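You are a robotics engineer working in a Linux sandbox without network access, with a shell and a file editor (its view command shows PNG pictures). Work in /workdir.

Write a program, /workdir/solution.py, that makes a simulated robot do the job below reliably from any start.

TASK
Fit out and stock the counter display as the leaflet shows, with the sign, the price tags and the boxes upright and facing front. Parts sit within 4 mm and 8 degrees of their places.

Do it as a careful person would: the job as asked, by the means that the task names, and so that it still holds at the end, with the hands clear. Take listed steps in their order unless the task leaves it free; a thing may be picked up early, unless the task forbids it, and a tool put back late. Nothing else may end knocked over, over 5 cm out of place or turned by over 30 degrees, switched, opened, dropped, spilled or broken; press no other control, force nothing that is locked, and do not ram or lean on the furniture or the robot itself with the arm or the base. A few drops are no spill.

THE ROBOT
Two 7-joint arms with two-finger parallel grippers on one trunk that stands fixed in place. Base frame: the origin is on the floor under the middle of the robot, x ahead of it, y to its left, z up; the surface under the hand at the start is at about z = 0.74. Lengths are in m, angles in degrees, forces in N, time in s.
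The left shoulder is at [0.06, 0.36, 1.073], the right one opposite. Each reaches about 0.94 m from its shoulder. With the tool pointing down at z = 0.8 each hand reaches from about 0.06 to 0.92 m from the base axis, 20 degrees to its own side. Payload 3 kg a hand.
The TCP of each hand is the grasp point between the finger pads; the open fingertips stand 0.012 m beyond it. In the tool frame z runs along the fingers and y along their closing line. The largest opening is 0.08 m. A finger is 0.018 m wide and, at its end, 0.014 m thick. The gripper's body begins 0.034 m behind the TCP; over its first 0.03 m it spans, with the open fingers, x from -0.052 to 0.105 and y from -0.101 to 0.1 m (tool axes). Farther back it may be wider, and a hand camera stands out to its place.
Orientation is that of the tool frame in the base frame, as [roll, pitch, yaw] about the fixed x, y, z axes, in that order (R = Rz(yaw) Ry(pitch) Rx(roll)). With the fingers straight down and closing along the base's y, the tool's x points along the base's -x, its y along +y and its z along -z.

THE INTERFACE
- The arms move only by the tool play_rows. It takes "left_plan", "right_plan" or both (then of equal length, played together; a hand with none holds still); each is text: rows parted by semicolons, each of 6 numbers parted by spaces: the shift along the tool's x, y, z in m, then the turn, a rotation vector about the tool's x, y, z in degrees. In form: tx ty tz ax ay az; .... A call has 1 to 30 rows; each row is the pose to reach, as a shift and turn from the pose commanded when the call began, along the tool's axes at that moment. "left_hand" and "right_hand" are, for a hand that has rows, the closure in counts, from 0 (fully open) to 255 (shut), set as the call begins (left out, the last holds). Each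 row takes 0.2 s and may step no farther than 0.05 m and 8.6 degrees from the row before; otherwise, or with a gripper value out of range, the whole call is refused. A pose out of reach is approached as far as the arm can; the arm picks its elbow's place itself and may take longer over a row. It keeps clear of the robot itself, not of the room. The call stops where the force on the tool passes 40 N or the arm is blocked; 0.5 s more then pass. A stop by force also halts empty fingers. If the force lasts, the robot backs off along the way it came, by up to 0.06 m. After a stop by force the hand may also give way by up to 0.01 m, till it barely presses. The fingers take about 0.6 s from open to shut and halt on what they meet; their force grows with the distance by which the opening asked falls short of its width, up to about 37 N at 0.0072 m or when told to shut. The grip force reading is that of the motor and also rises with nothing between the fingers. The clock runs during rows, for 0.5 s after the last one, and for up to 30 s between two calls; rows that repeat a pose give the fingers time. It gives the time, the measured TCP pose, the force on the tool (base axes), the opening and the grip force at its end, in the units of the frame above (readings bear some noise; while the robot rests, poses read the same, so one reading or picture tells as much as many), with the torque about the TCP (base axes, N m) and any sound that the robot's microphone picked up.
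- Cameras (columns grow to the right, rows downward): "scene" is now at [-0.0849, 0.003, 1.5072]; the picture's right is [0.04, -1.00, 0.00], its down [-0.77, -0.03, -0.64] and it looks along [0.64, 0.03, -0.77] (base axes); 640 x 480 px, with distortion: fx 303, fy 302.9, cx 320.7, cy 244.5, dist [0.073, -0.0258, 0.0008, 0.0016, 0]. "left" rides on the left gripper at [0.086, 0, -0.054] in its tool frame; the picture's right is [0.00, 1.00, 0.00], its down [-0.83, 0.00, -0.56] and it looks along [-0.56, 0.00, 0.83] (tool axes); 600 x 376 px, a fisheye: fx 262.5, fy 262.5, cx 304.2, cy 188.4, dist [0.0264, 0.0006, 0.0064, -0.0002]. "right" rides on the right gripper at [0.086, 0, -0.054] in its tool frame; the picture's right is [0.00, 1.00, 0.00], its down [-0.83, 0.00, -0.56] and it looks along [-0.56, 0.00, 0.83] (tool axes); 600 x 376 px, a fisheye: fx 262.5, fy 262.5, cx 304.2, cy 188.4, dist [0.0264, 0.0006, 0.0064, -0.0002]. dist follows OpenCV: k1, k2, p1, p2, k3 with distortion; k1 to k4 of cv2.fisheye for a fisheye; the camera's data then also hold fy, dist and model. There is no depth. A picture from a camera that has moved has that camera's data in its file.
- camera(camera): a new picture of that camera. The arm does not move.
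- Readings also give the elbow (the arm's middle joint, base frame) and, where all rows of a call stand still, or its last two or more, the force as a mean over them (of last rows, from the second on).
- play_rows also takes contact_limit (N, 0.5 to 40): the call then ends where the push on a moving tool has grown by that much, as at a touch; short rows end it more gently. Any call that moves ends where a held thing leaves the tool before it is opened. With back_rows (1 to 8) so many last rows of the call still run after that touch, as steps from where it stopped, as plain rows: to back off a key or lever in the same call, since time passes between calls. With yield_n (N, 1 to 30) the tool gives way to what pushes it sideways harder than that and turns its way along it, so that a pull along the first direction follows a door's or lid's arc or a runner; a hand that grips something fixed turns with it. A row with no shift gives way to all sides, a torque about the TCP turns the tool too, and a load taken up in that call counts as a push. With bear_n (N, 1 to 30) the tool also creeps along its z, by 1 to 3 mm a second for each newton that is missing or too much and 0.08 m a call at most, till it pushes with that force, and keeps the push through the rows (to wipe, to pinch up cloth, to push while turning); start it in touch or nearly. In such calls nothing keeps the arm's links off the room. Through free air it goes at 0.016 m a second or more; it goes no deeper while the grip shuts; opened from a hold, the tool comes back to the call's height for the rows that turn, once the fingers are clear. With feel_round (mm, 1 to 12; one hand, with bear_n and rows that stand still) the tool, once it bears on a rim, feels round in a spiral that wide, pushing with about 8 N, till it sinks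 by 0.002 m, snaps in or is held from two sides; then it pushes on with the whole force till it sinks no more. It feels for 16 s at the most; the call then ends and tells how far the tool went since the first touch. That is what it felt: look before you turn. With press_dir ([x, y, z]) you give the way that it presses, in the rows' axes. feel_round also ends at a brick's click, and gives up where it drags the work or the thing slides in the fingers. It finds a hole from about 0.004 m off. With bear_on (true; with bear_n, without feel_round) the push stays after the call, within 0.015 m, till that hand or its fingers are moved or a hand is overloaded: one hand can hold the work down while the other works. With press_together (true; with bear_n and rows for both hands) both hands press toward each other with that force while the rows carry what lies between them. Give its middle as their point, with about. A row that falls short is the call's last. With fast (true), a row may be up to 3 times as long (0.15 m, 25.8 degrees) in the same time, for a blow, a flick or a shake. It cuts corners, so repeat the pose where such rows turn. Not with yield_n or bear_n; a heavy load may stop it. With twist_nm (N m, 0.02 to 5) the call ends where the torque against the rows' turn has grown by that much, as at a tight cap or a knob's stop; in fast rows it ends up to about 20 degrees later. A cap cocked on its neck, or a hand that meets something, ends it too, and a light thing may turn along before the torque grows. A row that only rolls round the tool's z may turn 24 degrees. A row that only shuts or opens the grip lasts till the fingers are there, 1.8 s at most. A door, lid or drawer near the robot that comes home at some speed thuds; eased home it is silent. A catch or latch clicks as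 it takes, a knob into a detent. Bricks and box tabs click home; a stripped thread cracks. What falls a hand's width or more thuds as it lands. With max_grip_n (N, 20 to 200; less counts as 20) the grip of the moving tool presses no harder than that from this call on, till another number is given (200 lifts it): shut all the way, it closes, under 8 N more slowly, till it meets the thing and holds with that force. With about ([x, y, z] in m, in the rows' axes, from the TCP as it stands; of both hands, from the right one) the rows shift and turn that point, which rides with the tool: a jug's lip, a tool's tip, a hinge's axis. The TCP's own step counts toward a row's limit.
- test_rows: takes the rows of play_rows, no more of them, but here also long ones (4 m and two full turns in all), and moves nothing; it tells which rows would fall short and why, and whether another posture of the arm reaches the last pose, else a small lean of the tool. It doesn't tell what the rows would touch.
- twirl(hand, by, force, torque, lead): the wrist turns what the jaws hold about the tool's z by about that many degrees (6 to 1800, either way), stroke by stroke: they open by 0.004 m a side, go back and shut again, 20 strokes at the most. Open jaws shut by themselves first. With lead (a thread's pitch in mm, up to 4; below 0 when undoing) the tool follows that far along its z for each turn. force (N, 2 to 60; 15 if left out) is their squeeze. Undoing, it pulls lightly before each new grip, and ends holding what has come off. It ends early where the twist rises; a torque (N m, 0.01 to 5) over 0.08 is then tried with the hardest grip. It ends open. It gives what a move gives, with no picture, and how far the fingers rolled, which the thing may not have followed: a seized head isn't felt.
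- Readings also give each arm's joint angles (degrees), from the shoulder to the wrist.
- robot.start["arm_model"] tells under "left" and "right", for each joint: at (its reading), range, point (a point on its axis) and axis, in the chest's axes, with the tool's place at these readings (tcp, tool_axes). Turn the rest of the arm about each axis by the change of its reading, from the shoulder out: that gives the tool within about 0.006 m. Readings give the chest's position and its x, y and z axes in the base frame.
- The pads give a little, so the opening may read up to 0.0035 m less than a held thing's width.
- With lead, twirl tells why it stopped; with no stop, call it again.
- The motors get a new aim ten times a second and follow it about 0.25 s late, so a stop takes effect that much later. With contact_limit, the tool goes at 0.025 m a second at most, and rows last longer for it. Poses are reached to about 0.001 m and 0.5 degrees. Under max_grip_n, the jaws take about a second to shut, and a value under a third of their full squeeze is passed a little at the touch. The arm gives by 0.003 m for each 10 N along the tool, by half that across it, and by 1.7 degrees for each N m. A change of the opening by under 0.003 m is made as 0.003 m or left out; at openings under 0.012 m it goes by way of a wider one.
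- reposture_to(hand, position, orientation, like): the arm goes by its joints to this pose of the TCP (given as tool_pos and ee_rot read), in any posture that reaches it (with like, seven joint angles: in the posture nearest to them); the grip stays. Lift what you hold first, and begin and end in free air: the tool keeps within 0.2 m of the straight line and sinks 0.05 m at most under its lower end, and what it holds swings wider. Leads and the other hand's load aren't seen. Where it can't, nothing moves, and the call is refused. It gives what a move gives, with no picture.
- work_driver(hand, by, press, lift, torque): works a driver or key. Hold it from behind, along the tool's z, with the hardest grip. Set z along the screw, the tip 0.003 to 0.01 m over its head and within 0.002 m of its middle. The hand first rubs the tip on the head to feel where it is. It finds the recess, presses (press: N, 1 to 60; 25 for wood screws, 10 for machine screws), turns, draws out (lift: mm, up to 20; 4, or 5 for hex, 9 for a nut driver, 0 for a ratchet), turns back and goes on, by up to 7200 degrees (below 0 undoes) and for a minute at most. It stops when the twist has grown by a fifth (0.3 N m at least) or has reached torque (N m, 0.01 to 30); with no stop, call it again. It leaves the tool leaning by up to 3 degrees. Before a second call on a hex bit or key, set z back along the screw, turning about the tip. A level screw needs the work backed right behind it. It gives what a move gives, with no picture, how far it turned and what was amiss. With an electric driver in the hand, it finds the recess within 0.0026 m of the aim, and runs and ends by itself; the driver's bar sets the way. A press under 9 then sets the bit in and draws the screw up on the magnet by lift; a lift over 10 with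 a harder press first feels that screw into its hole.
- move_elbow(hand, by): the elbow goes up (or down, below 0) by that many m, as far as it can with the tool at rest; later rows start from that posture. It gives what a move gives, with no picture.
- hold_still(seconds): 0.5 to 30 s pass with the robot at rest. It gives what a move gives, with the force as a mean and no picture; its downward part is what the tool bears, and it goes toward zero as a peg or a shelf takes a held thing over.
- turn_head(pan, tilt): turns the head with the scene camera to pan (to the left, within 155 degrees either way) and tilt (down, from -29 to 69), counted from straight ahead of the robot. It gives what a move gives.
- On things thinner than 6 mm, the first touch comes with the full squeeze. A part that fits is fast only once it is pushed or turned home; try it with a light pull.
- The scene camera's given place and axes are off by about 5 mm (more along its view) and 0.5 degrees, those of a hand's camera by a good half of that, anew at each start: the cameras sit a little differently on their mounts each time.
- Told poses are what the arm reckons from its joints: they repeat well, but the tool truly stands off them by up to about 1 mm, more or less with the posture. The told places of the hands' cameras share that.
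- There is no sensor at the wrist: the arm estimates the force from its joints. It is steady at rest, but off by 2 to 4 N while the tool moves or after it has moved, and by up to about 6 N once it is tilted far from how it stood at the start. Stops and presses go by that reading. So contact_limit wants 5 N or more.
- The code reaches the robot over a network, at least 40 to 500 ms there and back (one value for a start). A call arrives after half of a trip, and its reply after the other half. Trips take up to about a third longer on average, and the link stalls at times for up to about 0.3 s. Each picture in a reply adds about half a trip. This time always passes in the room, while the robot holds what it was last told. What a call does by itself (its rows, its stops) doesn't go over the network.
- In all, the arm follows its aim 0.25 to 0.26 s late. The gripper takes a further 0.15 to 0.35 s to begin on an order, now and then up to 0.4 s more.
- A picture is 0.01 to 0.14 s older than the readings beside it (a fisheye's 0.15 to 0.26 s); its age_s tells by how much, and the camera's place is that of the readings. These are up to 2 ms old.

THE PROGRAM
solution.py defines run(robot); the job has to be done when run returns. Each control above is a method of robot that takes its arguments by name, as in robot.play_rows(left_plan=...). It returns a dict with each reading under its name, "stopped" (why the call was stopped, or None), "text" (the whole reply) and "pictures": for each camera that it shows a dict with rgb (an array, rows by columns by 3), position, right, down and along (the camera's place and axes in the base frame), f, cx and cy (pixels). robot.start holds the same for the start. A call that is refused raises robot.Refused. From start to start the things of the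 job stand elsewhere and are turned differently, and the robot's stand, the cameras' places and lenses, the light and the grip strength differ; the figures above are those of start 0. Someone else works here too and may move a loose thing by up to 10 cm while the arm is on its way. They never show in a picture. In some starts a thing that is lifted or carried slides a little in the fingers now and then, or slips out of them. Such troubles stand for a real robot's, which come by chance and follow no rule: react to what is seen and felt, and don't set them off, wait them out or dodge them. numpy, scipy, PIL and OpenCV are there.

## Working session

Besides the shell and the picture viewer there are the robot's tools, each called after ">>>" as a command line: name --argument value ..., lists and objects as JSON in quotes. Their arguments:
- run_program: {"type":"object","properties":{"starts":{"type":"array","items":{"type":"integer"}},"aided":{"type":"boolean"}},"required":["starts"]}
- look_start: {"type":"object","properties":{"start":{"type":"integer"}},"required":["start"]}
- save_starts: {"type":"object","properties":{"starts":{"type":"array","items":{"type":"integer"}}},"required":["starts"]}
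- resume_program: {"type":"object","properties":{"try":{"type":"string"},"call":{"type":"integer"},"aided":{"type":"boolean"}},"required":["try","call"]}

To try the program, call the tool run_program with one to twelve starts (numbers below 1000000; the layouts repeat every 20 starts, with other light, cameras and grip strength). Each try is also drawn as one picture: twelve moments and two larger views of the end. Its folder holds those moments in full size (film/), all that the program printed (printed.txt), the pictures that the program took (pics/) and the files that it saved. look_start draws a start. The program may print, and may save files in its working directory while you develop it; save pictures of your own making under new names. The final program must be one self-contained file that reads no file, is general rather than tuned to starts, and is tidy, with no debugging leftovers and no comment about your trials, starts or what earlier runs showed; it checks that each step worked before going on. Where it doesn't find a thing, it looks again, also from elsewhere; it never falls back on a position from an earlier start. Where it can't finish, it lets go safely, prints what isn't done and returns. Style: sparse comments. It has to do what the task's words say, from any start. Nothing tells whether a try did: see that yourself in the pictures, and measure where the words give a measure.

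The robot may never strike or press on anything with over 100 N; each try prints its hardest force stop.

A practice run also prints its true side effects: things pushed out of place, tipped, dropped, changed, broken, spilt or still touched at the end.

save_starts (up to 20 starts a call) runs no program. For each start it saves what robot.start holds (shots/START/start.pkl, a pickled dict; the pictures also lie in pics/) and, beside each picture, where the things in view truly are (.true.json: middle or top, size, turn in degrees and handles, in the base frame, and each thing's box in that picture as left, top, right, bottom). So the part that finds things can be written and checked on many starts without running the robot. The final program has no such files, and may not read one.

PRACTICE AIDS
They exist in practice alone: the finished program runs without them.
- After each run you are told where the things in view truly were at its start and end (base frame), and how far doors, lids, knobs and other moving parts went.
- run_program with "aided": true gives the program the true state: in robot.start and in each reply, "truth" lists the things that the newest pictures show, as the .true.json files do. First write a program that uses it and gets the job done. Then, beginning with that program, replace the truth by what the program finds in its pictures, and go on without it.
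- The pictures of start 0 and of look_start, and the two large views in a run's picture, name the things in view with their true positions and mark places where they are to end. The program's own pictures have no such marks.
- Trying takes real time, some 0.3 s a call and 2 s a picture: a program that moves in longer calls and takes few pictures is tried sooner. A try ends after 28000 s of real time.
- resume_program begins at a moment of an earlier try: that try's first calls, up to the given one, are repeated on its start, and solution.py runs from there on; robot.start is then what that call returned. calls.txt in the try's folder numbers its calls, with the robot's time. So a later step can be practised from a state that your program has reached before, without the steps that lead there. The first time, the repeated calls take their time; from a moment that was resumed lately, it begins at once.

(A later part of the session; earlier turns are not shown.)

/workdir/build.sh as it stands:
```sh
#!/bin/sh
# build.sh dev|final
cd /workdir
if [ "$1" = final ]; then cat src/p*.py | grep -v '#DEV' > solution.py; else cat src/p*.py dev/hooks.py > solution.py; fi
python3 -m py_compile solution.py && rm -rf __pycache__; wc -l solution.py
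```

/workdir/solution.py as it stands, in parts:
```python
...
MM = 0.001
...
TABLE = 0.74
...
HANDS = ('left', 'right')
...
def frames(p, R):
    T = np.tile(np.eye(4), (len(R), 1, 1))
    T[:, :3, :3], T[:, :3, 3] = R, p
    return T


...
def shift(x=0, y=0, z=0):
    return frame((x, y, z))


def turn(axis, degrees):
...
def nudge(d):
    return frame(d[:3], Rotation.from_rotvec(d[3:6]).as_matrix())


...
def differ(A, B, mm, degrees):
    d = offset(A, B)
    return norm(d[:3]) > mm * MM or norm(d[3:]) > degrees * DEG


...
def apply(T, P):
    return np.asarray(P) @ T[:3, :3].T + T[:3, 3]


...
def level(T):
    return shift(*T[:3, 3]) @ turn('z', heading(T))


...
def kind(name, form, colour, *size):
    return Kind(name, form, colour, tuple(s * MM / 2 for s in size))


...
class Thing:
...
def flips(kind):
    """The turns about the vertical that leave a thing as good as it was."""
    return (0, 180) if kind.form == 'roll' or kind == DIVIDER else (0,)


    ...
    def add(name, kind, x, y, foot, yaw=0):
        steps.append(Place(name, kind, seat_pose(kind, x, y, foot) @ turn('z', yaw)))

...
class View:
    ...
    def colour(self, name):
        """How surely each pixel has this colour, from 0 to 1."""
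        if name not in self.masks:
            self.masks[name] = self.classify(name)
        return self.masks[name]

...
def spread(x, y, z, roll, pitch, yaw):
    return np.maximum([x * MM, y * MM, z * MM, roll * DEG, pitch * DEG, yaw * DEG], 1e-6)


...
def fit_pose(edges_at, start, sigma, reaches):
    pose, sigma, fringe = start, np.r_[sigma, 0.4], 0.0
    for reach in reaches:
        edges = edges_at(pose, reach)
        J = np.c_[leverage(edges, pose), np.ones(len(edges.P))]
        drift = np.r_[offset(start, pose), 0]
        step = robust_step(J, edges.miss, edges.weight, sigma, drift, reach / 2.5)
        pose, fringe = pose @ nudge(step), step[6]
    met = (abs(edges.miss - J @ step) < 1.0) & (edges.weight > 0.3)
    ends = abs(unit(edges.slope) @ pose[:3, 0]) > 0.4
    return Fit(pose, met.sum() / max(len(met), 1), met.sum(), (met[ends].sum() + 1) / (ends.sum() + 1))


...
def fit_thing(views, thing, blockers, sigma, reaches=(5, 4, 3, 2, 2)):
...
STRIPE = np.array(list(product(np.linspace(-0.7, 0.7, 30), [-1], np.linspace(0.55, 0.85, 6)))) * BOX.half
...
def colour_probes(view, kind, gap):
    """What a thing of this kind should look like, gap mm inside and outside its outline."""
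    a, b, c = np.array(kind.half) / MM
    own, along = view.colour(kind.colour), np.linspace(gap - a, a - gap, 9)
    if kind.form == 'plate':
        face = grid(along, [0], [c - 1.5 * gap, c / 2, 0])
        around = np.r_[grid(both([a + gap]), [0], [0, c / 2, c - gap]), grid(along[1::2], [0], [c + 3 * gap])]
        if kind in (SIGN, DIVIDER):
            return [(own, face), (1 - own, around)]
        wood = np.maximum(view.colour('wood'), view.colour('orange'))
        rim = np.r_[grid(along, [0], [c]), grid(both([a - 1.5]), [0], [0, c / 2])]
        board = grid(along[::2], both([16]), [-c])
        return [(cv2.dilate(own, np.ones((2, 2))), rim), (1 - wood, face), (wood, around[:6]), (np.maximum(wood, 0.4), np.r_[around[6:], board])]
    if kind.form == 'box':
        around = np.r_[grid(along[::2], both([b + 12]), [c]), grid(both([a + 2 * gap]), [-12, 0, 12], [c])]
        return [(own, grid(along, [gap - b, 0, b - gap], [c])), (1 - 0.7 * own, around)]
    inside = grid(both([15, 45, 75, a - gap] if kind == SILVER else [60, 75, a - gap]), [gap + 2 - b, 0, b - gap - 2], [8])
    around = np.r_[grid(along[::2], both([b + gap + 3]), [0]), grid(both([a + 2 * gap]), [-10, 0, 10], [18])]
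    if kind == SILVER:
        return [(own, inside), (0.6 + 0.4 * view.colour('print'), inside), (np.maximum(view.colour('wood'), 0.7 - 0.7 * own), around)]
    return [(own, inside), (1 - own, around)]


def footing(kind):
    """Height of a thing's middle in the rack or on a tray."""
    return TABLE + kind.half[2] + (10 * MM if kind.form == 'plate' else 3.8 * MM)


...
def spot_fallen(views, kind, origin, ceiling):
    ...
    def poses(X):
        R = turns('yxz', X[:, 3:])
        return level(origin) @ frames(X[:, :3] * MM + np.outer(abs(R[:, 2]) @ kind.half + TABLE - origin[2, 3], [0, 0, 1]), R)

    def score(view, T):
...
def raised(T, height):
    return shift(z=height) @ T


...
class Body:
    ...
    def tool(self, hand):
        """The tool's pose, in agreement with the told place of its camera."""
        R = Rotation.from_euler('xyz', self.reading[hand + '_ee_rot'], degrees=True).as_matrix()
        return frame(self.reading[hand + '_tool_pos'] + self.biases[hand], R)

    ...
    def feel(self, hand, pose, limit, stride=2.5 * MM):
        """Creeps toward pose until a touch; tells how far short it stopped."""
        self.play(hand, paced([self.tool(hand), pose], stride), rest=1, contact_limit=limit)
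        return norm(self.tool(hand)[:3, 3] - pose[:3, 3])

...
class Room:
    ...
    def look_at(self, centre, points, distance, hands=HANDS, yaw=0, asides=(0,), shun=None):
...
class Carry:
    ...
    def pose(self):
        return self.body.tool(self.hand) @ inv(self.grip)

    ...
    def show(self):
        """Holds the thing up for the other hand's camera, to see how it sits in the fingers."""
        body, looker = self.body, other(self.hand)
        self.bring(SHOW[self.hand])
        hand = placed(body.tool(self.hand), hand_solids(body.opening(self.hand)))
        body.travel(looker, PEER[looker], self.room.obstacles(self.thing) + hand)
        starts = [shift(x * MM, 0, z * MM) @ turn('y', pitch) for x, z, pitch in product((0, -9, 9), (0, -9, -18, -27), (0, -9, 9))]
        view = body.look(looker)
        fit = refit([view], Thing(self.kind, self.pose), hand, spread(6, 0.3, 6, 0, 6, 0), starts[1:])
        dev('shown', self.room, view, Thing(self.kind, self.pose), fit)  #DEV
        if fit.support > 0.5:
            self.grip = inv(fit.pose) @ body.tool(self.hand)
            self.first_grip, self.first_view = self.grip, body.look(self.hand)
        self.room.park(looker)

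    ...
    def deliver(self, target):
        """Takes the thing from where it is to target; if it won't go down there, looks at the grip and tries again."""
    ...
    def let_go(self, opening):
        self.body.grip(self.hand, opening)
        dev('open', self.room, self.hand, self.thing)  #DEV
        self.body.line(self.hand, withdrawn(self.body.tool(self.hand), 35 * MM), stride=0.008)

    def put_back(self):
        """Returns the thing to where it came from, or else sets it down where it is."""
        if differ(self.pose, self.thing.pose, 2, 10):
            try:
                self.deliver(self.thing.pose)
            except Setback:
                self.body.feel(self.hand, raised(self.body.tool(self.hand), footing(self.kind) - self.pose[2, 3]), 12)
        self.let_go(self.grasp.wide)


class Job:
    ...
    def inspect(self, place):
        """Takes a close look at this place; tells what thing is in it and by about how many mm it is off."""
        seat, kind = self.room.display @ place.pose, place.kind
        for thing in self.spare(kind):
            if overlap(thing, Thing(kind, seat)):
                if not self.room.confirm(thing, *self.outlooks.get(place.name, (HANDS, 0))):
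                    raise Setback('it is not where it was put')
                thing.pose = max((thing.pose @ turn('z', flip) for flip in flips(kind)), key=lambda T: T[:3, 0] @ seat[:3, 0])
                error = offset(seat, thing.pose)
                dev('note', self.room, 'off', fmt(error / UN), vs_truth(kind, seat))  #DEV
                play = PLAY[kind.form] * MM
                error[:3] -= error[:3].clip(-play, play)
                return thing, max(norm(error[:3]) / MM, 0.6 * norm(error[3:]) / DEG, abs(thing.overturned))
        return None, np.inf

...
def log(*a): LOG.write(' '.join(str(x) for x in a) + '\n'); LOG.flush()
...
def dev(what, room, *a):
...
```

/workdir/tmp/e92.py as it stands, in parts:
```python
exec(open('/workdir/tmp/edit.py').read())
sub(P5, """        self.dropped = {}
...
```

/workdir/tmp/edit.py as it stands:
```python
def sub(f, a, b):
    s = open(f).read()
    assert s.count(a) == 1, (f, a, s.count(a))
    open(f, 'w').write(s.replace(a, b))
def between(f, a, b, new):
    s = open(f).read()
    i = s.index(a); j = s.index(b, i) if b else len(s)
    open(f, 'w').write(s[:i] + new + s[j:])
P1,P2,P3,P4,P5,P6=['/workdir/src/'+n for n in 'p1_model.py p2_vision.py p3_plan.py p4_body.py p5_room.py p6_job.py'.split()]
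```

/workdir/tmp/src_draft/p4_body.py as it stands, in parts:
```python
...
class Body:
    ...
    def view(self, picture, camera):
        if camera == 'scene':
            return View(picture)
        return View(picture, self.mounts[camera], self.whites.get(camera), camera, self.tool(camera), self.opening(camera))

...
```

```bash
cd /workdir && cat src/p3_plan.py; cat src/p5_room.py
```

```text
# ---------------------------------------------------------------- reach and clearance

RULED_OUT = 40


class Arm:
    """One arm's kinematics, with the elbow kept up."""

    def __init__(self, start, hand):
        model = start['arm_model'][hand]
        chest = frame(start['chest position'], np.array(start['chest axes']).T)
        self.points = apply(chest, model['point'])
        self.axes = unit(np.array(model['axis']) @ chest[:3, :3].T)
        self.home = chest @ frame(model['tcp'], np.array(model['tool_axes']).T)
        self.zero = np.array(model['at']) * DEG
        self.low, self.high = (np.array(model['range']) + [6, -6]).T * DEG
        self.low[3] = 36 * DEG
        self.low[2] = self.high[2] = 0
        self.neighbour = apply(chest, start['arm_model'][other(hand)]['point'][0])
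        self.squeeze = 30

    def forward(self, q):
        T, points, axes = np.tile(np.eye(4), (len(q), 1, 1)), [], []
        for point, axis, angle in zip(self.points, self.axes, (q - self.zero).T):
            points.append(T[:, :3, :3] @ point + T[:, :3, 3])
            axes.append(T[:, :3, :3] @ axis)
            R = Rotation.from_rotvec(np.outer(angle, axis)).as_matrix()
            T = T @ frames(point - R @ point, R)
        return T @ self.home, np.stack(points, 1), np.stack(axes, 1)

    def bearings(self, T):
        """The direction from the shoulder to the wrist, and the tool's twist from it."""
        wrist = T[:, :3, 3] - 0.207 * T[:, :3, 2] - self.points[0]
        bearing, M = np.arctan2(wrist[:, 1], wrist[:, 0]), T @ DOWN
        return bearing, np.arctan2(M[:, 1, 0] - M[:, 0, 1], M[:, 0, 0] + M[:, 1, 1]) - bearing

    def solve(self, T):
        """Joint angles that come nearest to each pose, and by how much they miss it."""
        (bearing, twist), (_, twist0) = self.bearings(T), self.bearings(self.home[None])
        q = np.tile(np.array([0, 25, 0, 100, 0, 55, 0]) * DEG, (len(T), 1))
        q[:, 0] = self.axes[0, 2] * bearing
        middle = (self.low[6] + self.high[6]) / 2
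        q[:, 6] = (self.zero[6] + self.axes[6, 2] * (twist - twist0) - middle + np.pi) % (2 * np.pi) - np.pi + middle
        q = q.clip(self.low, self.high)
        for _ in range(16):
            at, points, axes = self.forward(q)
            swing = Rotation.from_matrix(T[:, :3, :3] @ at[:, :3, :3].transpose(0, 2, 1)).as_rotvec()
            error = np.c_[T[:, :3, 3] - at[:, :3, 3], swing]
            J = np.concatenate([np.cross(axes, at[:, None, :3, 3] - points), axes], 2)
            free = np.ones(q.shape)
            for _ in range(2):
                K = J * free[..., None]
                step = np.linalg.solve(K @ K.transpose(0, 2, 1) + 3e-4 * np.eye(7), K @ error[..., None])[..., 0]
                free[((q <= self.low) & (step <= 0)) | ((q >= self.high) & (step >= 0))] = 0
            q = (q + step / np.maximum(abs(step).max(1, keepdims=True) / 0.35, 1)).clip(self.low, self.high)
        return q, norm(error * [1, 1, 1, 0.2, 0.2, 0.2], axis=1)

    def strain(self, T):
        """A cost for postures near the end of the arm's reach, the end of a joint's travel or the other arm."""
        q, miss = self.solve(T)
        room = np.minimum(q - self.low, self.high - q)[:, [1, 4, 5, 6]].min(1) / DEG
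        cost = 3 * ramp(q[:, 3] / DEG, 65, 36) ** 2 + 3 * ramp(room, 20, 0) ** 2 + 3 * ramp(abs(q[:, 4]) / DEG, 40, 130)
        apart = np.min([norm((T[:, :3, 3] - back * T[:, :3, 2] - self.neighbour)[:, :2], axis=1) for back in (0, 0.2)], 0)
        cost += 3 * ramp(apart, 0.35, 0.27) + RULED_OUT * (apart < 0.27)
        cost += 7 * ramp(q[:, 3] / DEG, 45, 36) + ramp(q[:, 3] / DEG, 150, 168)
        return cost + (miss > 0.7 * MM) * (RULED_OUT + 2 * miss / MM)


FAN = np.array([[0, np.cos(a), np.sin(a)] for a in np.arange(9, 180, 9) * DEG])


def clearance(poses, solids, obstacles):
    """For each pose, a lower bound of the gap between unrotated solids carried at it and the obstacles."""
    centres, halves = np.array([s.pose[:3, 3] for s in solids]), np.array([s.half for s in solids])
    size = (norm(centres, axis=1) + norm(halves, axis=1)).max()
    gap = np.full(len(poses), 0.1)
    for obstacle in obstacles:
        T = inv(obstacle.pose) @ poses
        R = T[:, :3, :3]
        apart = abs(centres @ R.transpose(0, 2, 1) + T[:, None, :3, 3]) - halves @ abs(R).transpose(0, 2, 1)
        near = (apart - obstacle.half).max(2).min(1) < gap
        near &= norm(np.maximum(abs(T[:, :3, 3]) - obstacle.half, 0), axis=1) < size + gap
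        if not near.any():
            continue
        T, R = T[near], R[near]
        own = R.transpose(0, 2, 1)
        fixed = np.r_[np.eye(3), FAN] if obstacle.round else np.eye(3)
        crossed = unit(np.cross(own[:, :, None], np.eye(3)).reshape(-1, 9, 3))
        n = np.concatenate([np.broadcast_to(fixed, (len(T), *fixed.shape)), own, crossed], 1)
        if obstacle.round:
            width = abs(n[..., 0]) * obstacle.half[0] + norm(n[..., 1:], axis=2) * obstacle.half[1]
        else:
            width = abs(n) @ obstacle.half
        width = width + (norm(n, axis=2) < 0.5)
        m = n @ R
        apart = abs(m @ centres.T + n @ T[:, :3, 3:]) - abs(m) @ halves.T - width[..., None]
        gap[near] = np.minimum(gap[near], apart.max(1).min(1))
    return gap


def raised(T, height):
    return shift(z=height) @ T


# ---------------------------------------------------------------- choosing grasps

# pick and grip: the tool's pose in the thing's frame, taking and setting down; wide and slack: the
# openings for that; release: where the thing is let go, just over its seat if the fingers lack room.
Grasp = namedtuple('Grasp', 'cost hand side thing pick grip release wide slack')


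# How far from its middle a roll may be held without swinging down, in mm for each newton of squeeze.
LEVERS = {SILVER: 2.75, GREEN: 3.5, RED: 3.7}


def grip_poses(along, height, side, lean, roll):
    spin = turns('x', roll)
    centres = (spin[:, :, 2] * height[:, None] + np.outer(along, [1, 0, 0])) * MM
    return frames(centres, spin @ turns('y', lean)) @ turn('z', side) @ DOWN


def grasp_bounds(thing, bold):
    """Limits in mm and degrees of: along, height, lean, roll, roll at the pick, drop, miss to the side."""
    kind = thing.kind
    a, _, c = np.array(kind.half) / MM
    if kind.form == 'roll':
        roll, drop, miss = (55, 32, 19) if bold else (45, 11, 9)
        return np.array([[13 - a, a - 13], [3, 6], [-45, 45], [-roll, roll], [-35, 35], [0, drop], [-miss, miss]])
    height, drop = ([c - 22, c - 8], 0) if kind.form == 'plate' else ([c - 20, c - 3], 22)
    skew = 12 * (kind == BOX and abs(tilt(thing.pose)) > 25)  # the closing jaws square it up
    return np.array([[11 - a, a - 11], height, [-60, 60], [0, 0], [-skew, skew], [0, drop], [0, 0]])


def lift_height(kind):
    """How far a thing must rise to be clear of its holder or cradle."""
    return (42 if kind == SIGN else 27) * MM


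def tightness(gap, enough, least):
    """A cost that grows as a gap falls under enough mm, and rules it out under least."""
    gap = gap / MM
    return 4 * np.maximum((enough - gap) / (enough - least), 0) ** 1.5 + (gap < least) * (RULED_OUT + 2 * (least - gap))


def best_opening(tools, openings, obstacles, enough):
    """Of the openings, widest first, the one that leaves the fingers most room, with its cost."""
    costs = np.array([tightness(clearance(tools, fingers(w), obstacles), enough, -1) + 0.3 * k
                      for k, w in enumerate(openings)])
    return costs.min(0), openings[costs.argmin(0)]


def place_costs(arm, kind, goal, side, X, obstacles):
    along, height, lean, roll, _, drop, miss = X.T
    a, width, c = kind.half[0], 2 * kind.half[1], kind.half[2]
    grips = grip_poses(along, height, side, lean, roll)
    release = np.tile(goal, (len(X), 1, 1))
    release[:, :3, 3] += (np.outer(drop, [0, 0, 1]) + np.outer(miss, goal[:3, 1])) * MM
    tools, bare = release @ grips, grip_poses(along, height, side, lean, 0 * roll)
    end = inv(bare @ CAMERA) @ [a if side else -a, 0, c, 1]
    cost = 2 * (along * MM / a) ** 2 + (lean / 30) ** 2 + abs(lean) / 30 + (roll / 40) ** 2 + abs(roll) / 80
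    cost += drop / 30 + 0.1 * abs(height - (4.5 if kind.form == 'roll' else c / MM - 22))
    if kind.form == 'roll':
        cost += np.interp(drop, (0, 11, 24, 32), (0, 1, 4.2, 10)) + np.interp(abs(miss), (0, 9, 19), (0, 1.1, 4.4))
        cost += RULED_OUT * (abs(miss) > drop)
        cost += 20 * np.maximum(abs(along) / arm.squeeze - LEVERS[kind], 0) + 5 * ramp(abs(along), 70, 86) ** 2
    # On letting go the jaws swing wide for a moment. A roll that they nudge rolls back, a box stays off its place.
    cost += (12 if kind == BOX else 1) * ramp(clearance(tools, fingers(width + 14 * MM), obstacles), 4 * MM, -3 * MM)
    cost += 2.5 * ramp(np.arctan2(-end[:, 1], end[:, 2]) / DEG, 20, 36)
    cost += tightness(clearance(bare, PALM + WRIST, [Thing(kind, np.eye(4)).solid]), 12, 6)
    cost += tightness(clearance(tools, PALM + WRIST, obstacles), 14, 2.5)
    slacks = width + np.array([14, 9] if kind.form == 'plate' else [10, 6, 2.5]) * MM
    tight, slack = best_opening(tools, slacks, obstacles, 3)
    above = raised(tools, lift_height(kind) + 8 * MM)
    cost += tight + tightness(clearance(above, hand_solids(width), obstacles), 3, 0)
    return cost + np.maximum(arm.strain(tools), arm.strain(above)), grips, release, slack


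def pick_costs(arm, thing, side, flip, X, obstacles):
    kind = thing.kind
    picks = turn('z', flip) @ grip_poses(X[:, 0], X[:, 1], side, X[:, 2], X[:, 4])
    tools = thing.pose @ picks
    wides = 2 * kind.half[1] + np.array([26, 16] if kind.form == 'plate' else [26, 16, 10, 6, 3]) * MM
    cost, wide = best_opening(tools, wides, obstacles, 6)
    cost += tightness(clearance(tools, PALM + WRIST, obstacles), 14, 2.5) + abs(X[:, 4]) / 30
    cost += 2 * norm(tools[:, :2, 3] - arm.points[0, :2], axis=1)
    return cost + np.maximum(arm.strain(tools), arm.strain(raised(tools, lift_height(kind) + 8 * MM))), picks, wide


def search_grasps(arms, things, goal, obstacles, failed, bold):
    """Yields a grasp for each promising hand and side, improved by random search."""
    kind, effort = things[0].kind, 3 if bold else 1
    low, high = grasp_bounds(things[0], bold).T
    around = obstacles(things[0] if len(things) == 1 else None)
    seeds = []
    for (hand, arm), side in product(arms.items(), (0, 180)):
        near = [t for t in things if norm(t.pose[:3, 3] - arm.points[0]) < 1.05]
        if not near:
            continue
        X = RANDOM.uniform(low, high, (effort * (1200 if kind.form == 'roll' else 300), len(low)))
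        X[:, 2:] *= RANDOM.choice([0, 1], X[:, 2:].shape, p=[0.35, 0.65])
        X[:, 5] = np.maximum(X[:, 5], abs(X[:, 6]))
        cost, options = place_costs(arm, kind, goal, side, X, around)[0], []
        order = np.argsort(cost)[:40 * effort]
        for thing, flip in product(near, flips(kind)):
            total = cost[order] + pick_costs(arm, thing, side, flip, X[order], obstacles(thing))[0]
            options.append((total.min(), hand, side, thing, flip, X[order[np.argsort(total)[:4 * effort]]]))
        seeds.append(min(options, key=lambda s: s[0]))
    least = min([seed[0] for seed in seeds], default=0)
    for first, hand, side, thing, flip, X in seeds:
        if least < 5 and first > 1.5 * least + 2 + 3 * len(failed):
            continue
        for size in np.geomspace(0.12, 0.015, 3 + 2 * effort):
            mutants = np.repeat(X, 30, 0)
            mutants += RANDOM.normal(size=mutants.shape) * (RANDOM.random(mutants.shape) < 0.5) * size * (high - low)
            X = np.r_[X, mutants.clip(low, high)]
            cost, grips, release, slack = place_costs(arms[hand], kind, goal, side, X, around)
            more, picks, wide = pick_costs(arms[hand], thing, side, flip, X, obstacles(thing))
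            order = np.argsort(cost + more)
            X, k = X[order[:4 * effort]], order[0]
        cost = cost[k] + more[k] + 3 * failed.count((hand, side))
        yield Grasp(cost, hand, side, thing, picks[k], grips[k], release[k], wide[k], slack[k])


def end_grasps(arms, thing, goal, obstacles, failed):
    """Yields grasps that take a toppled tag by its two ends, at a slant from which it can be stood at goal."""
    height, slant, back = RANDOM.uniform((-10, -70, -4), (26, 70, 20), (3000, 3)).T
    edge = grid([0], [0], np.linspace(-1, 1, 59) * thing.kind.half[2] / MM)
    for (hand, arm), side in product(arms.items(), (90, -90)):
        grips = frames(np.outer(height, [0, 0, MM]), turns('x', slant)) @ turn('z', side) @ DOWN
        grips[:, :3, 3] -= grips[:, :3, 2] * back[:, None] * MM
        on_pad = (abs((edge - grips[:, None, :3, 3]) @ grips[:, :3, :3] - [0, 0, 3.5 * MM])[..., ::2] < 8.5 * MM).all(2).sum(1)
        cost = 8 * ramp(on_pad, 15, 0) + RULED_OUT * (on_pad < 3) + abs(height - 16) / 10 + (slant / 40) ** 2
        for pose in (thing.pose, goal):
            tools = pose @ grips
            cost += tightness(clearance(tools, fingers(OPEN), obstacles), 4, 1)
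            cost += tightness(clearance(tools, PALM + WRIST, obstacles + [Thing(thing.kind, pose).solid]), 10, 2.5)
        best = np.argsort(cost)[:200]
        cost = cost[best] + arm.strain(thing.pose @ grips[best]) + arm.strain(goal @ grips[best])
        grip = grips[best[cost.argmin()]]
        yield Grasp(cost.min() + 3 * failed.count((hand, side)), hand, side, thing, grip, grip, goal, OPEN, OPEN)


def choose_grasp(arms, things, goal, obstacles, failed=()):
    """The best way to take one of the things to goal, or None. obstacles(thing) lists all but that thing."""
    found = []
    if things[0].toppled and things[0].kind in TAGS.values():
        found += end_grasps(arms, things[0], goal, obstacles(things[0]), failed)
    else:
        for bold in (False, True):
            if not any(grasp.cost < 7 for grasp in found):
                found += search_grasps(arms, things, goal, obstacles, failed, bold)
    return min((grasp for grasp in found if grasp.cost < RULED_OUT), key=lambda grasp: grasp.cost, default=None)


def choose_touch(arms, spots, opening, obstacles):
    """A hand and its pose with the fingertips at one of the spots, which are (cost, frame); None if neither gets there."""
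    choices = list(product(spots, range(-24, 25, 8), (90, -90)))
    tools = np.array([T @ turn('x', roll) @ shift(z=12 * MM) @ turn('z', side) @ DOWN for (_, T), roll, side in choices])
    cost = np.array([cost + 0.1 * abs(roll) for (cost, _), roll, _ in choices])
    cost += tightness(clearance(tools, PALM + WRIST, obstacles), 14, 4)
    cost += tightness(clearance(tools, fingers(opening), obstacles), 4, 1)
    costs = {hand: cost + arm.strain(tools) for hand, arm in arms.items()}
    hand = min(costs, key=lambda hand: costs[hand].min())
    return (hand, tools[costs[hand].argmin()]) if costs[hand].min() < RULED_OUT else None


# ---------------------------------------------------------------- what is where

PARK = {'left': shift(0.32, 0.62, 1.15) @ DOWN, 'right': shift(0.32, -0.62, 1.15) @ DOWN}
FURNITURE = [block(0, 2000, -1500, 1500, 700, 748), block(1040, 2000, -1500, 1500, 700, 2000)]
RASTER = grid((400, 680), (0, 250, -250, 500, -500), [TABLE / MM + 30])
GROUPS = ((RED,), (GREEN,), (SILVER,), (BOX,), (SIGN, DIVIDER, *TAGS.values()))


def rim_points(thing):
    a, b, c = np.array(thing.kind.half) / MM
    return apply(thing.pose, grid(np.linspace(-a, a, 5), both([b + 1]), [12 if thing.kind.form == 'roll' else c + 1]))


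def overlap(a, b):
    return clearance(a.pose[None], [Solid(np.eye(4), np.array(a.kind.half) * [0.9, 0.6, 0.6])], [b.solid])[0] < 0


class Room:
    """What is known of the things on the table, and the ways to find out more."""

    def __init__(self, body, kit):
        self.body, self.kit = body, kit
        self.display, self.fixtures, self.rack, self.things = None, list(FURNITURE), [], []
        self.glimpsed, self.dropped = [], {}
        self.steady = False  # whether the display has been doubted and found in its place

    def obstacles(self, but=None):
        display = [] if self.display is None else placed(self.display, DISPLAY)
        rack = self.rack if but and but.toppled else []
        return self.fixtures + display + rack + [t.solid for t in self.things + self.glimpsed if t is not but]

    def blockers(self, thing):
        return self.obstacles(thing) + (holder(thing) if thing.kind.form == 'plate' and not thing.toppled else [])

    def missing(self, kind):
        return self.kit.count(kind) - sum(t.kind == kind for t in self.things)

    def on_display(self, pose):
        return (abs(apply(inv(self.display), pose[:3, 3]))[:2] < BASE[0].half[:2]).all()

    def park(self, hand):
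        if differ(self.body.tool(hand), PARK[hand], 20, 10):
            self.body.travel(hand, PARK[hand], self.obstacles())
            self.body.untwist(hand)

    def go(self, hand, pose):
        self.park(other(hand))
        self.body.travel(hand, pose, self.obstacles())

    def overviews(self):
        """Pictures of the table from the head, with the hands out of the way."""
        for pan in (0, 25, -25):
            for hand in HANDS:
                self.park(hand)
            self.body.call('turn_head', pan=pan, tilt=50)
            yield self.body.look('scene')

    def look_at(self, centre, points, distance, hands=HANDS, yaw=0, asides=(0,), shun=None):
        body = self.body
        choices = [(cost + 2 * norm(centre - body.arms[hand].points[0]), hand, pose) for hand in hands
                   for cost, pose in body.vantages(hand, centre, points, distance, yaw, asides, self.obstacles(), shun)]
        if not choices:
            raise Setback('there is no place to look from')
        _, hand, pose = min(choices, key=lambda c: c[0])
        self.go(hand, pose)
        body.untwist(hand)
        if body.opening(hand) < OPEN - 4 * MM:
            body.grip(hand, OPEN)
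        return body.look(hand)

    def look_closely(self, thing, hands, yaw, shun=None):
        """A picture of one thing from above and, unless it is a roll, a little from its front."""
        front = np.sign((turn('z', yaw) @ DOWN)[:3, 1] @ thing.pose[:3, 1]) or 1
        asides = {'plate': (0.4, -0.4), 'box': (0.5, -0.5), 'roll': (0, 0.3, -0.3)}[thing.kind.form]
        top = raised(thing.pose, thing.kind.half[2] * 0.7)[:3, 3]
        distance = 0.155 + 0.7 * thing.kind.half[0]
        return self.look_at(top, rim_points(thing), distance, hands, yaw, [a * front for a in asides], shun)

    def survey(self):
        scene = next(self.overviews())
        for _, pose in spot_leaflet(scene)[:1]:
            self.fixtures += placed(pose, [LEAFLET._replace(half=LEAFLET.half + 0.015)])
        for kind in (SIGN, DIVIDER, BOX, SILVER, RED, GREEN):
            self.glimpsed += self.glimpse(scene, kind)[:self.missing(kind)]
        self.find_display(scene)
        for kinds in GROUPS:
            rough = [t for t in self.glimpsed if t.kind in kinds]
            if rough:
                centre = np.median([t.pose[:3, 3] for t in rough], 0) - np.array([0.03, 0, 0.02]) * (SIGN in kinds)
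                points = np.concatenate([rim_points(t) for t in rough])
                view = self.look_at(centre, np.r_[[centre], points[norm(points - centre, axis=1) < 0.3]], 0.33)
                self.glimpsed = [t for t in self.glimpsed if t not in rough]
                for kind in kinds:
                    self.detect(view, kind, centre, 0.28)
        dev('survey', self)  #DEV
        for kinds in GROUPS[::-1]:
            clues = [t.pose[:3, 3] for t in self.things if t.kind in kinds]
            for kind in kinds:
                while self.missing(kind) and self.search(kind, clues and [np.mean(clues, 0)]):
                    pass
        self.rack = [s for t in self.things if t.kind.form == 'plate' for s in holder(t)]

    def find_display(self, *scenes):
        """Measures the display, and with it the hand cameras; what stands on it moves along with it."""
        known = [] if self.display is None else [self.display]
        riders = [(t, inv(pose) @ t.pose) for pose in known for t in self.things if self.on_display(t.pose)]
        points = grid((-220, -110, 0, 110, 220), (-150, 0, 150), [120])

        def assume(pose):
            self.display = pose
            for thing, seat in riders:
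                thing.pose = pose @ seat

        spotted = (pose for scene in chain(scenes, self.overviews()) for _, pose in spot_display(scene)[:2])
        for rough in chain(known, spotted):
            assume(rough)
            views = [self.look_at(apply(rough, (0, 0, 0.05)), apply(rough, points), 0.31, [hand], side * yaw)
                     for hand, side in zip(HANDS, (1, -1)) for yaw in (20, -45, -110)]
            if not any(rough is pose for pose in known):
                for _, pose in spot_display(views[1], rough)[:1]:
                    assume(pose)
            fit, mounts = calibrate(views, self.display, [t.solid for t in self.things + self.glimpsed])
            dev('calibrated', self, fit)  #DEV
            self.steady = fit.support > 0.35 and any(not differ(pose, fit.pose, 3, 1) for pose in known)
            if fit.support > 0.5:
                assume(fit.pose)
                self.body.mounts = mounts
                self.body.whites = {h: np.median([v.white for v in views if v.hand == h], 0) for h in HANDS}
            if fit.support > 0.5 or self.steady:
                return
        raise Setback('the display was not found')

    def glimpse(self, scene, kind):
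        """Rough places of things of this kind that aren't known yet."""
        found = [Thing(kind, pose) for _, pose in spot(scene, kind, (0.55, 0, footing(kind)), 0.8, 4 * MM)]
        return [t for t in found if not any(known.kind == kind and overlap(t, known) for known in self.things)]

    def detect(self, view, kind, centre, extent):
        """Adds the missing things of this kind that the picture shows; tells whether there were any."""
        found, before = [], len(self.things)
        for score, pose in spot(view, kind, (*centre[:2], footing(kind)), extent, 2 * MM):
            thing = Thing(kind, pose)
            fit = fit_thing([view], thing, self.blockers(thing), spread(10, 10, 0.3, 0, 0, 5))
            in_sight = view.shows(rim_points(thing), self.obstacles()).mean() > 0.45
            bare_table = kind == SILVER and fit.ends < 0.55
            if in_sight and not bare_table and fit.support > max(0.55, 0.22 / score) and fit.count > 15:
                away = fit.pose[0, 1 if kind.form == 'plate' else 0] > 0
                found.append((score * fit.support, Thing(kind, fit.pose @ turn('z', 0 if away else 180))))
        for _, thing in sorted(found, key=lambda f: -f[0]):
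            if self.missing(kind) and not any(overlap(thing, known) for known in self.things):
                self.things.append(thing)
        return len(self.things) > before

    def scan(self, kind, centre, yaw):
        with suppress(Setback):
            view = self.look_at(centre, centre + grid((-100, 0, 100), (-100, 0, 100), [40]), 0.3, yaw=yaw)
            dev('note', self, 'scan', kind.name, str(centre.round(2)))  #DEV
            return self.detect(view, kind, centre, 0.28)
        return False

    def hunt(self, kind, origin):
        """Looks from three sides for a plate that fell from origin, however it lies; tells whether it turned up."""
        ceiling = TABLE + (0.13 if self.on_display(origin) else 0.03)
        centre, first = np.r_[origin[:2, 3], (TABLE + ceiling) / 2], RANDOM.uniform(-20, 20)
        points = centre + grid((-60, 0, 60), (-60, 0, 60), [20])
        views = [self.look_at(centre, points, 0.24, yaw=first + yaw) for yaw in (0, 100, -100)]
        things = [Thing(kind, pose) for pose in spot_fallen(views, kind, origin, ceiling)]
        starts = shift(z=-8 * MM), shift(z=-18 * MM)
        fits = [refit(views, thing, self.blockers(thing), spread(5, 5, 5, 8, 5, 5), starts) for thing in things]
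        fit = max(enumerate(fits), key=lambda f: f[1].support + 0.3 * f[1].ends - 0.01 * f[0])[1]
        thing = Thing(kind, fit.pose)
        dev('hunt', self, views[0], thing, fit)  #DEV
        if not thing.toppled and any(self.detect(view, kind, centre, 0.1) for view in views):
            return True
        if kind in TAGS.values() and thing.toppled:
            upside_down = any(faces_backward(view, thing, self.blockers(thing)) for view in views)
        else:
            upside_down = thing.pose[2, 2] < 0
        thing.pose = thing.pose @ turn('x', 180 * upside_down)
        known = any(t.kind == kind and overlap(t, thing) for t in self.things)
        if fit.support > 0.7 and fit.ends > 0.55 and fit.count > 60 and not known:
            self.things.append(thing)
        return thing in self.things

    def search(self, kind, clues=()):
        """Looks from one place after another for a missing thing; tells whether it turned up."""
        with suppress(Setback):
            if kind in self.dropped and self.hunt(kind, self.dropped[kind]):
                return True
        glimpses = (t.pose[:3, 3] for scene in self.overviews() for t in self.glimpse(scene, kind)[:2])
        spots = chain(product(clues, (60, -60, 0)), ((centre, 0) for centre in chain(glimpses, RASTER)))
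        return any(self.scan(kind, centre, yaw) for centre, yaw in spots)

    def recover(self, thing, last_seen):
        self.things.remove(thing)
        if thing.kind.form == 'plate':
            self.dropped[thing.kind] = last_seen
        self.search(thing.kind, [np.r_[last_seen[:2, 3], footing(thing.kind)]])

    def review(self, things):
        """Looks again at what lies loose round these things, as it may have been moved."""
        near = [t for t in self.things if any(not differ(t.pose, thing.pose, 200, 180) for thing in things)]
        for thing in near:
            if thing in self.things and not thing.on_end and (thing in things or not self.on_display(thing.pose)):
                with suppress(Setback):
                    self.confirm(thing, HANDS, 0)

    def orient(self, box, views, yaw):
        """Finds out by its stripe which way a box lies, looking from other sides if need be."""
        ways, blockers = list(product((0, 90, -90, 180), (0, 180))), self.blockers(box)
        poses = [box.pose @ turn('z', flip) @ turn('x', roll) for roll, flip in ways]
        while True:
            scores = [sum(stripe_seen(view, pose, blockers) for view in views) for pose in poses]
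            best = np.argmax(scores)
            if scores[best] > 0 or len(views) > 3:
                break
            views.append(self.look_at(box.pose[:3, 3], apply(poses[best], STRIPE), 0.23, HANDS, yaw, (0.5, -0.5), views[-1].eye))
        dev('note', self, 'ORIENT', str(ways[best]), fmt(scores, 0)) if best or len(views) > 2 else 0  #DEV
        box.overturned, flip = ways[best]
        box.pose = box.pose @ turn('z', flip)

    def remeasure(self, thing, views):
        """Fits a thing that may have been pushed aside, or may rest on something with one end or one edge."""
        kind, blockers = thing.kind, self.blockers(thing)
        flat = Thing(kind, raised(level(thing.pose), kind.half[2] - abs(thing.pose[2, :3]) @ kind.half))
        skews = [shift(x * MM) for x in (-6, 6)] + [shift(y=y * MM) @ turn('z', a) for y in (-8, 8) for a in (-4, 0, 4)]
        fit = refit(views, thing if thing.toppled else flat, blockers, spread(6, 6, 0.5, 0, 0.3, 4), skews)
        if fit.support >= 0.8:
            return fit
        tips = [tipped(kind, end, degrees) for end in (-1, 1) for degrees in (4, 8, 13, 19)]
        if kind == BOX:
            tips += [shift(x * MM, y * MM, 7 * MM) @ turn('x', roll)
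                     for x, y, roll in product((-8, 0, 8), (-7, 0, 7), (-27, -12, 12, 27, 45))]
        raked = refit(views, flat, blockers, spread(6, 6, 3, 6 if kind == BOX else 2 * (kind.form == 'plate'), 3, 4), tips)
        return raked if raked.support > fit.support + 0.12 and raked.pose[2, 3] > flat.pose[2, 3] - 1.5 * MM else fit

    def confirm(self, thing, hands, yaw):
        """Corrects a thing's pose by a close look, or by two where one leaves doubt; tells whether it is there."""
        views, blockers = [self.look_closely(thing, hands, yaw)], self.blockers(thing)
        least = 0.42 if thing.kind.form == 'roll' else 0.55
        fit = fit_thing(views, thing, blockers, spread(4, 4, 0.5, 0, 0.5, 3))
        dev('measure', self, views[0], thing, fit)  #DEV
        if fit.support < least + 0.15 or fit.ends < 0.5 or differ(thing.pose, fit.pose, 2.8, 3):
            views.append(self.look_closely(thing, HANDS, yaw, views[0].eye))
            fit = self.remeasure(thing, views)
            dev('again', self, views[1], thing, fit)  #DEV
        singly = (fit_thing([view], Thing(thing.kind, fit.pose), blockers, spread(1, 1, 0.3, 0, 0, 0), (3, 2, 2)) for view in views)
        if not any(f.support > least and f.ends > 0.45 for f in chain([fit], singly)):
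            self.recover(thing, thing.pose)
            return False
        thing.pose = fit.pose
        if thing.kind == BOX:
            self.orient(thing, views, yaw)
        elif 180 not in flips(thing.kind) and any(faces_backward(view, thing, blockers) for view in views):
            dev('note', self, 'BACKWARD')  #DEV
            thing.pose = thing.pose @ turn('x' if thing.toppled else 'z', 180)
        return True
```

```bash
cd /workdir && cat > tmp/e93.py <<'EOF'
exec(open('/workdir/tmp/edit.py').read())
sub(P6, """        if differ(self.pose, self.thing.pose, 2, 10):
            try:
                self.deliver(self.thing.pose)
            except Setback:
                self.body.feel(self.hand, raised(self.body.tool(self.hand), footing(self.kind) - self.pose[2, 3]), 12)
        self.let_go(self.grasp.wide)
""", """        try:
            if differ(self.pose, self.thing.pose, 2, 10):
                self.deliver(self.thing.pose)
        except Setback:
            self.body.feel(self.hand, raised(self.body.tool(self.hand), footing(self.kind) - self.pose[2, 3]), 12)
        finally:
            self.let_go(self.grasp.wide)
""")
EOF
python3 tmp/e93.py; ./build.sh final; python3 -m pyflakes solution.py 2>&1 | head; python3 - <<'EOF'
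import ast,re,collections
src=open('/workdir/solution.py').read()
t=ast.parse(src)
names=collections.Counter(re.findall(r'[A-Za-z_][A-Za-z_0-9]*',src))
defs=set()
for n in ast.walk(t):
    if isinstance(n,(ast.FunctionDef,ast.ClassDef)): defs.add(n.name)
    if isinstance(n,ast.Name) and isinstance(n.ctx,ast.Store): defs.add(n.id)
    if isinstance(n,ast.Attribute) and isinstance(n.ctx,ast.Store): defs.add(n.attr)
print('once:',[d for d in defs if names[d]<2])
# unused locals/args
for f in ast.walk(t):
    if isinstance(f,ast.FunctionDef):
        st={n.id for n in ast.walk(f) if isinstance(n,ast.Name) and isinstance(n.ctx,ast.Store)}|{a.arg for a in f.args.args}
        ld={n.id for n in ast.walk(f) if isinstance(n,ast.Name) and isinstance(n.ctx,ast.Load)}
        u=st-ld-{'_','self'}
        if u: print(f.name,u)
print('long:',[(i+1,len(l)) for i,l in enumerate(src.split('\n')) if len(l)>125])
print(re.findall(r'\n\n\n\n',src).__len__(), 'triple blanks')
for w in ('dev(','truth','open(','traceback','log(','pickle','start0'): print(w, w in src)
EOF
grep -n '#' solution.py
```

```text
1868 solution.py
python3.13: No module named pyflakes
once: ['run']
fit_pose {'fringe'}
long: [(695, 145), (702, 134), (725, 126), (995, 127), (1396, 129), (1423, 132), (1525, 132), (1807, 126)]
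0 triple blanks
dev( False
truth False
open( False
traceback False
log( True
pickle False
start0 False
20:# ---------------------------------------------------------------- geometry
89:# A box, or if round a cylinder along its x axis.
102:# ---------------------------------------------------------------- the kit
103:# A thing's x runs along it, its z up, and its printed front faces -y.
123:        self.overturned = 0  # the turn about x from this pose to a box's true one, if its top is not up
154:# The display's x runs to the right, its y to the back and its z up from the table; in mm.
209:# ---------------------------------------------------------------- the hand
237:# ---------------------------------------------------------------- pictures
258:# Hue from and to in degrees, and the saturations at which the colour begins and is sure.
369:# ---------------------------------------------------------------- fitting models to edges
392:            if 0 <= endward[0] < 0.3 * norm(e[1:]):  # an end face seen at a graze is too dim to count
409:# Model points; the pixels they move outward per metre; the pixels to the edge found; its weight.
416:    # A white plate's top may merge with what lies behind it, but never with the duller faces under it.
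467:# The pose; the share of the visible outline that met an edge; how many points did; that share at the ends.
557:# ---------------------------------------------------------------- prints and held things
629:# ---------------------------------------------------------------- searching by colour
765:# ---------------------------------------------------------------- reach and clearance
869:# ---------------------------------------------------------------- choosing grasps
871:# pick and grip: the tool's pose in the thing's frame, taking and setting down; wide and slack: the
872:# openings for that; release: where the thing is let go, just over its seat if the fingers lack room.
876:# How far from its middle a roll may be held without swinging down, in mm for each newton of squeeze.
894:    skew = 12 * (kind == BOX and abs(tilt(thing.pose)) > 25)  # the closing jaws square it up
930:    # On letting go the jaws swing wide for a moment. A roll that they nudge rolls back, a box stays off its place.
1031:# ---------------------------------------------------------------- moving and looking
1161:                self.call('hold_still', seconds=1)  # the arm still sways, and pictures lag behind
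1184:# ---------------------------------------------------------------- what is where
1208:        self.steady = False  # whether the display has been doubted and found in its place
1435:# ---------------------------------------------------------------- the job
1437:# Where a hand holds a thing up, and where the other hand then looks at it from the side.
1440:# By how many mm a thing that sits well in its slot or cradle may seem to be off.
1760:        rolls = kind.form == 'roll'  # then it goes half as far as the fingertips
1771:        if 'top' in place.name:  # lengthwise it would take the box under it along
```

```bash
cd /workdir && cat > tmp/e94.py <<'EOF'
exec(open('/workdir/tmp/edit.py').read())
sub(P2, "    pose, sigma, fringe = start, np.r_[sigma, 0.4], 0.0\n", "    pose, sigma = start, np.r_[sigma, 0.4]\n")
sub(P2, "        pose, fringe = pose @ nudge(step), step[6]\n", "        pose = pose @ nudge(step)\n")
sub(P2, """        return [(cv2.dilate(own, np.ones((2, 2))), rim), (1 - wood, face), (wood, around[:6]), (np.maximum(wood, 0.4), np.r_[around[6:], board])]
""", """        return [(cv2.dilate(own, np.ones((2, 2))), rim), (1 - wood, face), (wood, around[:6]),
                (np.maximum(wood, 0.4), np.r_[around[6:], board])]
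""")
sub(P2, """        return [(own, inside), (0.6 + 0.4 * view.colour('print'), inside), (np.maximum(view.colour('wood'), 0.7 - 0.7 * own), around)]
""", """        return [(own, inside), (0.6 + 0.4 * view.colour('print'), inside),
                (np.maximum(view.colour('wood'), 0.7 - 0.7 * own), around)]
""")
sub(P2, """        return level(origin) @ frames(X[:, :3] * MM + np.outer(abs(R[:, 2]) @ kind.half + TABLE - origin[2, 3], [0, 0, 1]), R)
""", """        resting = abs(R[:, 2]) @ kind.half + TABLE - origin[2, 3]
        return level(origin) @ frames(X[:, :3] * MM + np.outer(resting, [0, 0, 1]), R)
""")
sub(P3, """        on_pad = (abs((edge - grips[:, None, :3, 3]) @ grips[:, :3, :3] - [0, 0, 3.5 * MM])[..., ::2] < 8.5 * MM).all(2).sum(1)
""", """        from_pad = (edge - grips[:, None, :3, 3]) @ grips[:, :3, :3] - [0, 0, 3.5 * MM]
        on_pad = (abs(from_pad[..., ::2]) < 8.5 * MM).all(2).sum(1)
""")
sub(P5, """            views.append(self.look_at(box.pose[:3, 3], apply(poses[best], STRIPE), 0.23, HANDS, yaw, (0.5, -0.5), views[-1].eye))
""", """            band = apply(poses[best], STRIPE)
            views.append(self.look_at(box.pose[:3, 3], band, 0.23, HANDS, yaw, (0.5, -0.5), views[-1].eye))
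""")
sub(P5, """        singly = (fit_thing([view], Thing(thing.kind, fit.pose), blockers, spread(1, 1, 0.3, 0, 0, 0), (3, 2, 2)) for view in views)
""", """        seen = Thing(thing.kind, fit.pose)
        singly = (fit_thing([view], seen, blockers, spread(1, 1, 0.3, 0, 0, 0), (3, 2, 2)) for view in views)
""")
sub(P6, """        starts = [shift(x * MM, 0, z * MM) @ turn('y', pitch) for x, z, pitch in product((0, -9, 9), (0, -9, -18, -27), (0, -9, 9))]
""", """        starts = [shift(x * MM, 0, z * MM) @ turn('y', pitch)
                  for x, z, pitch in product((0, -9, 9), (0, -9, -18, -27), (0, -9, 9))]
""")
sub(P6, """                thing.pose = max((thing.pose @ turn('z', flip) for flip in flips(kind)), key=lambda T: T[:3, 0] @ seat[:3, 0])
""", """                ways = [thing.pose @ turn('z', flip) for flip in flips(kind)]
                thing.pose = max(ways, key=lambda T: T[:3, 0] @ seat[:3, 0])
""")
EOF
python3 tmp/e94.py; ./build.sh final; awk 'length>125' solution.py | wc -l; rm -rf src_v27; cp -r src src_v27; cp solution.py final_v27.py; md5sum solution.py
```

```text
1876 solution.py
0
656c2066cff57b65b2e6ab085dfbd0ba  solution.py
```

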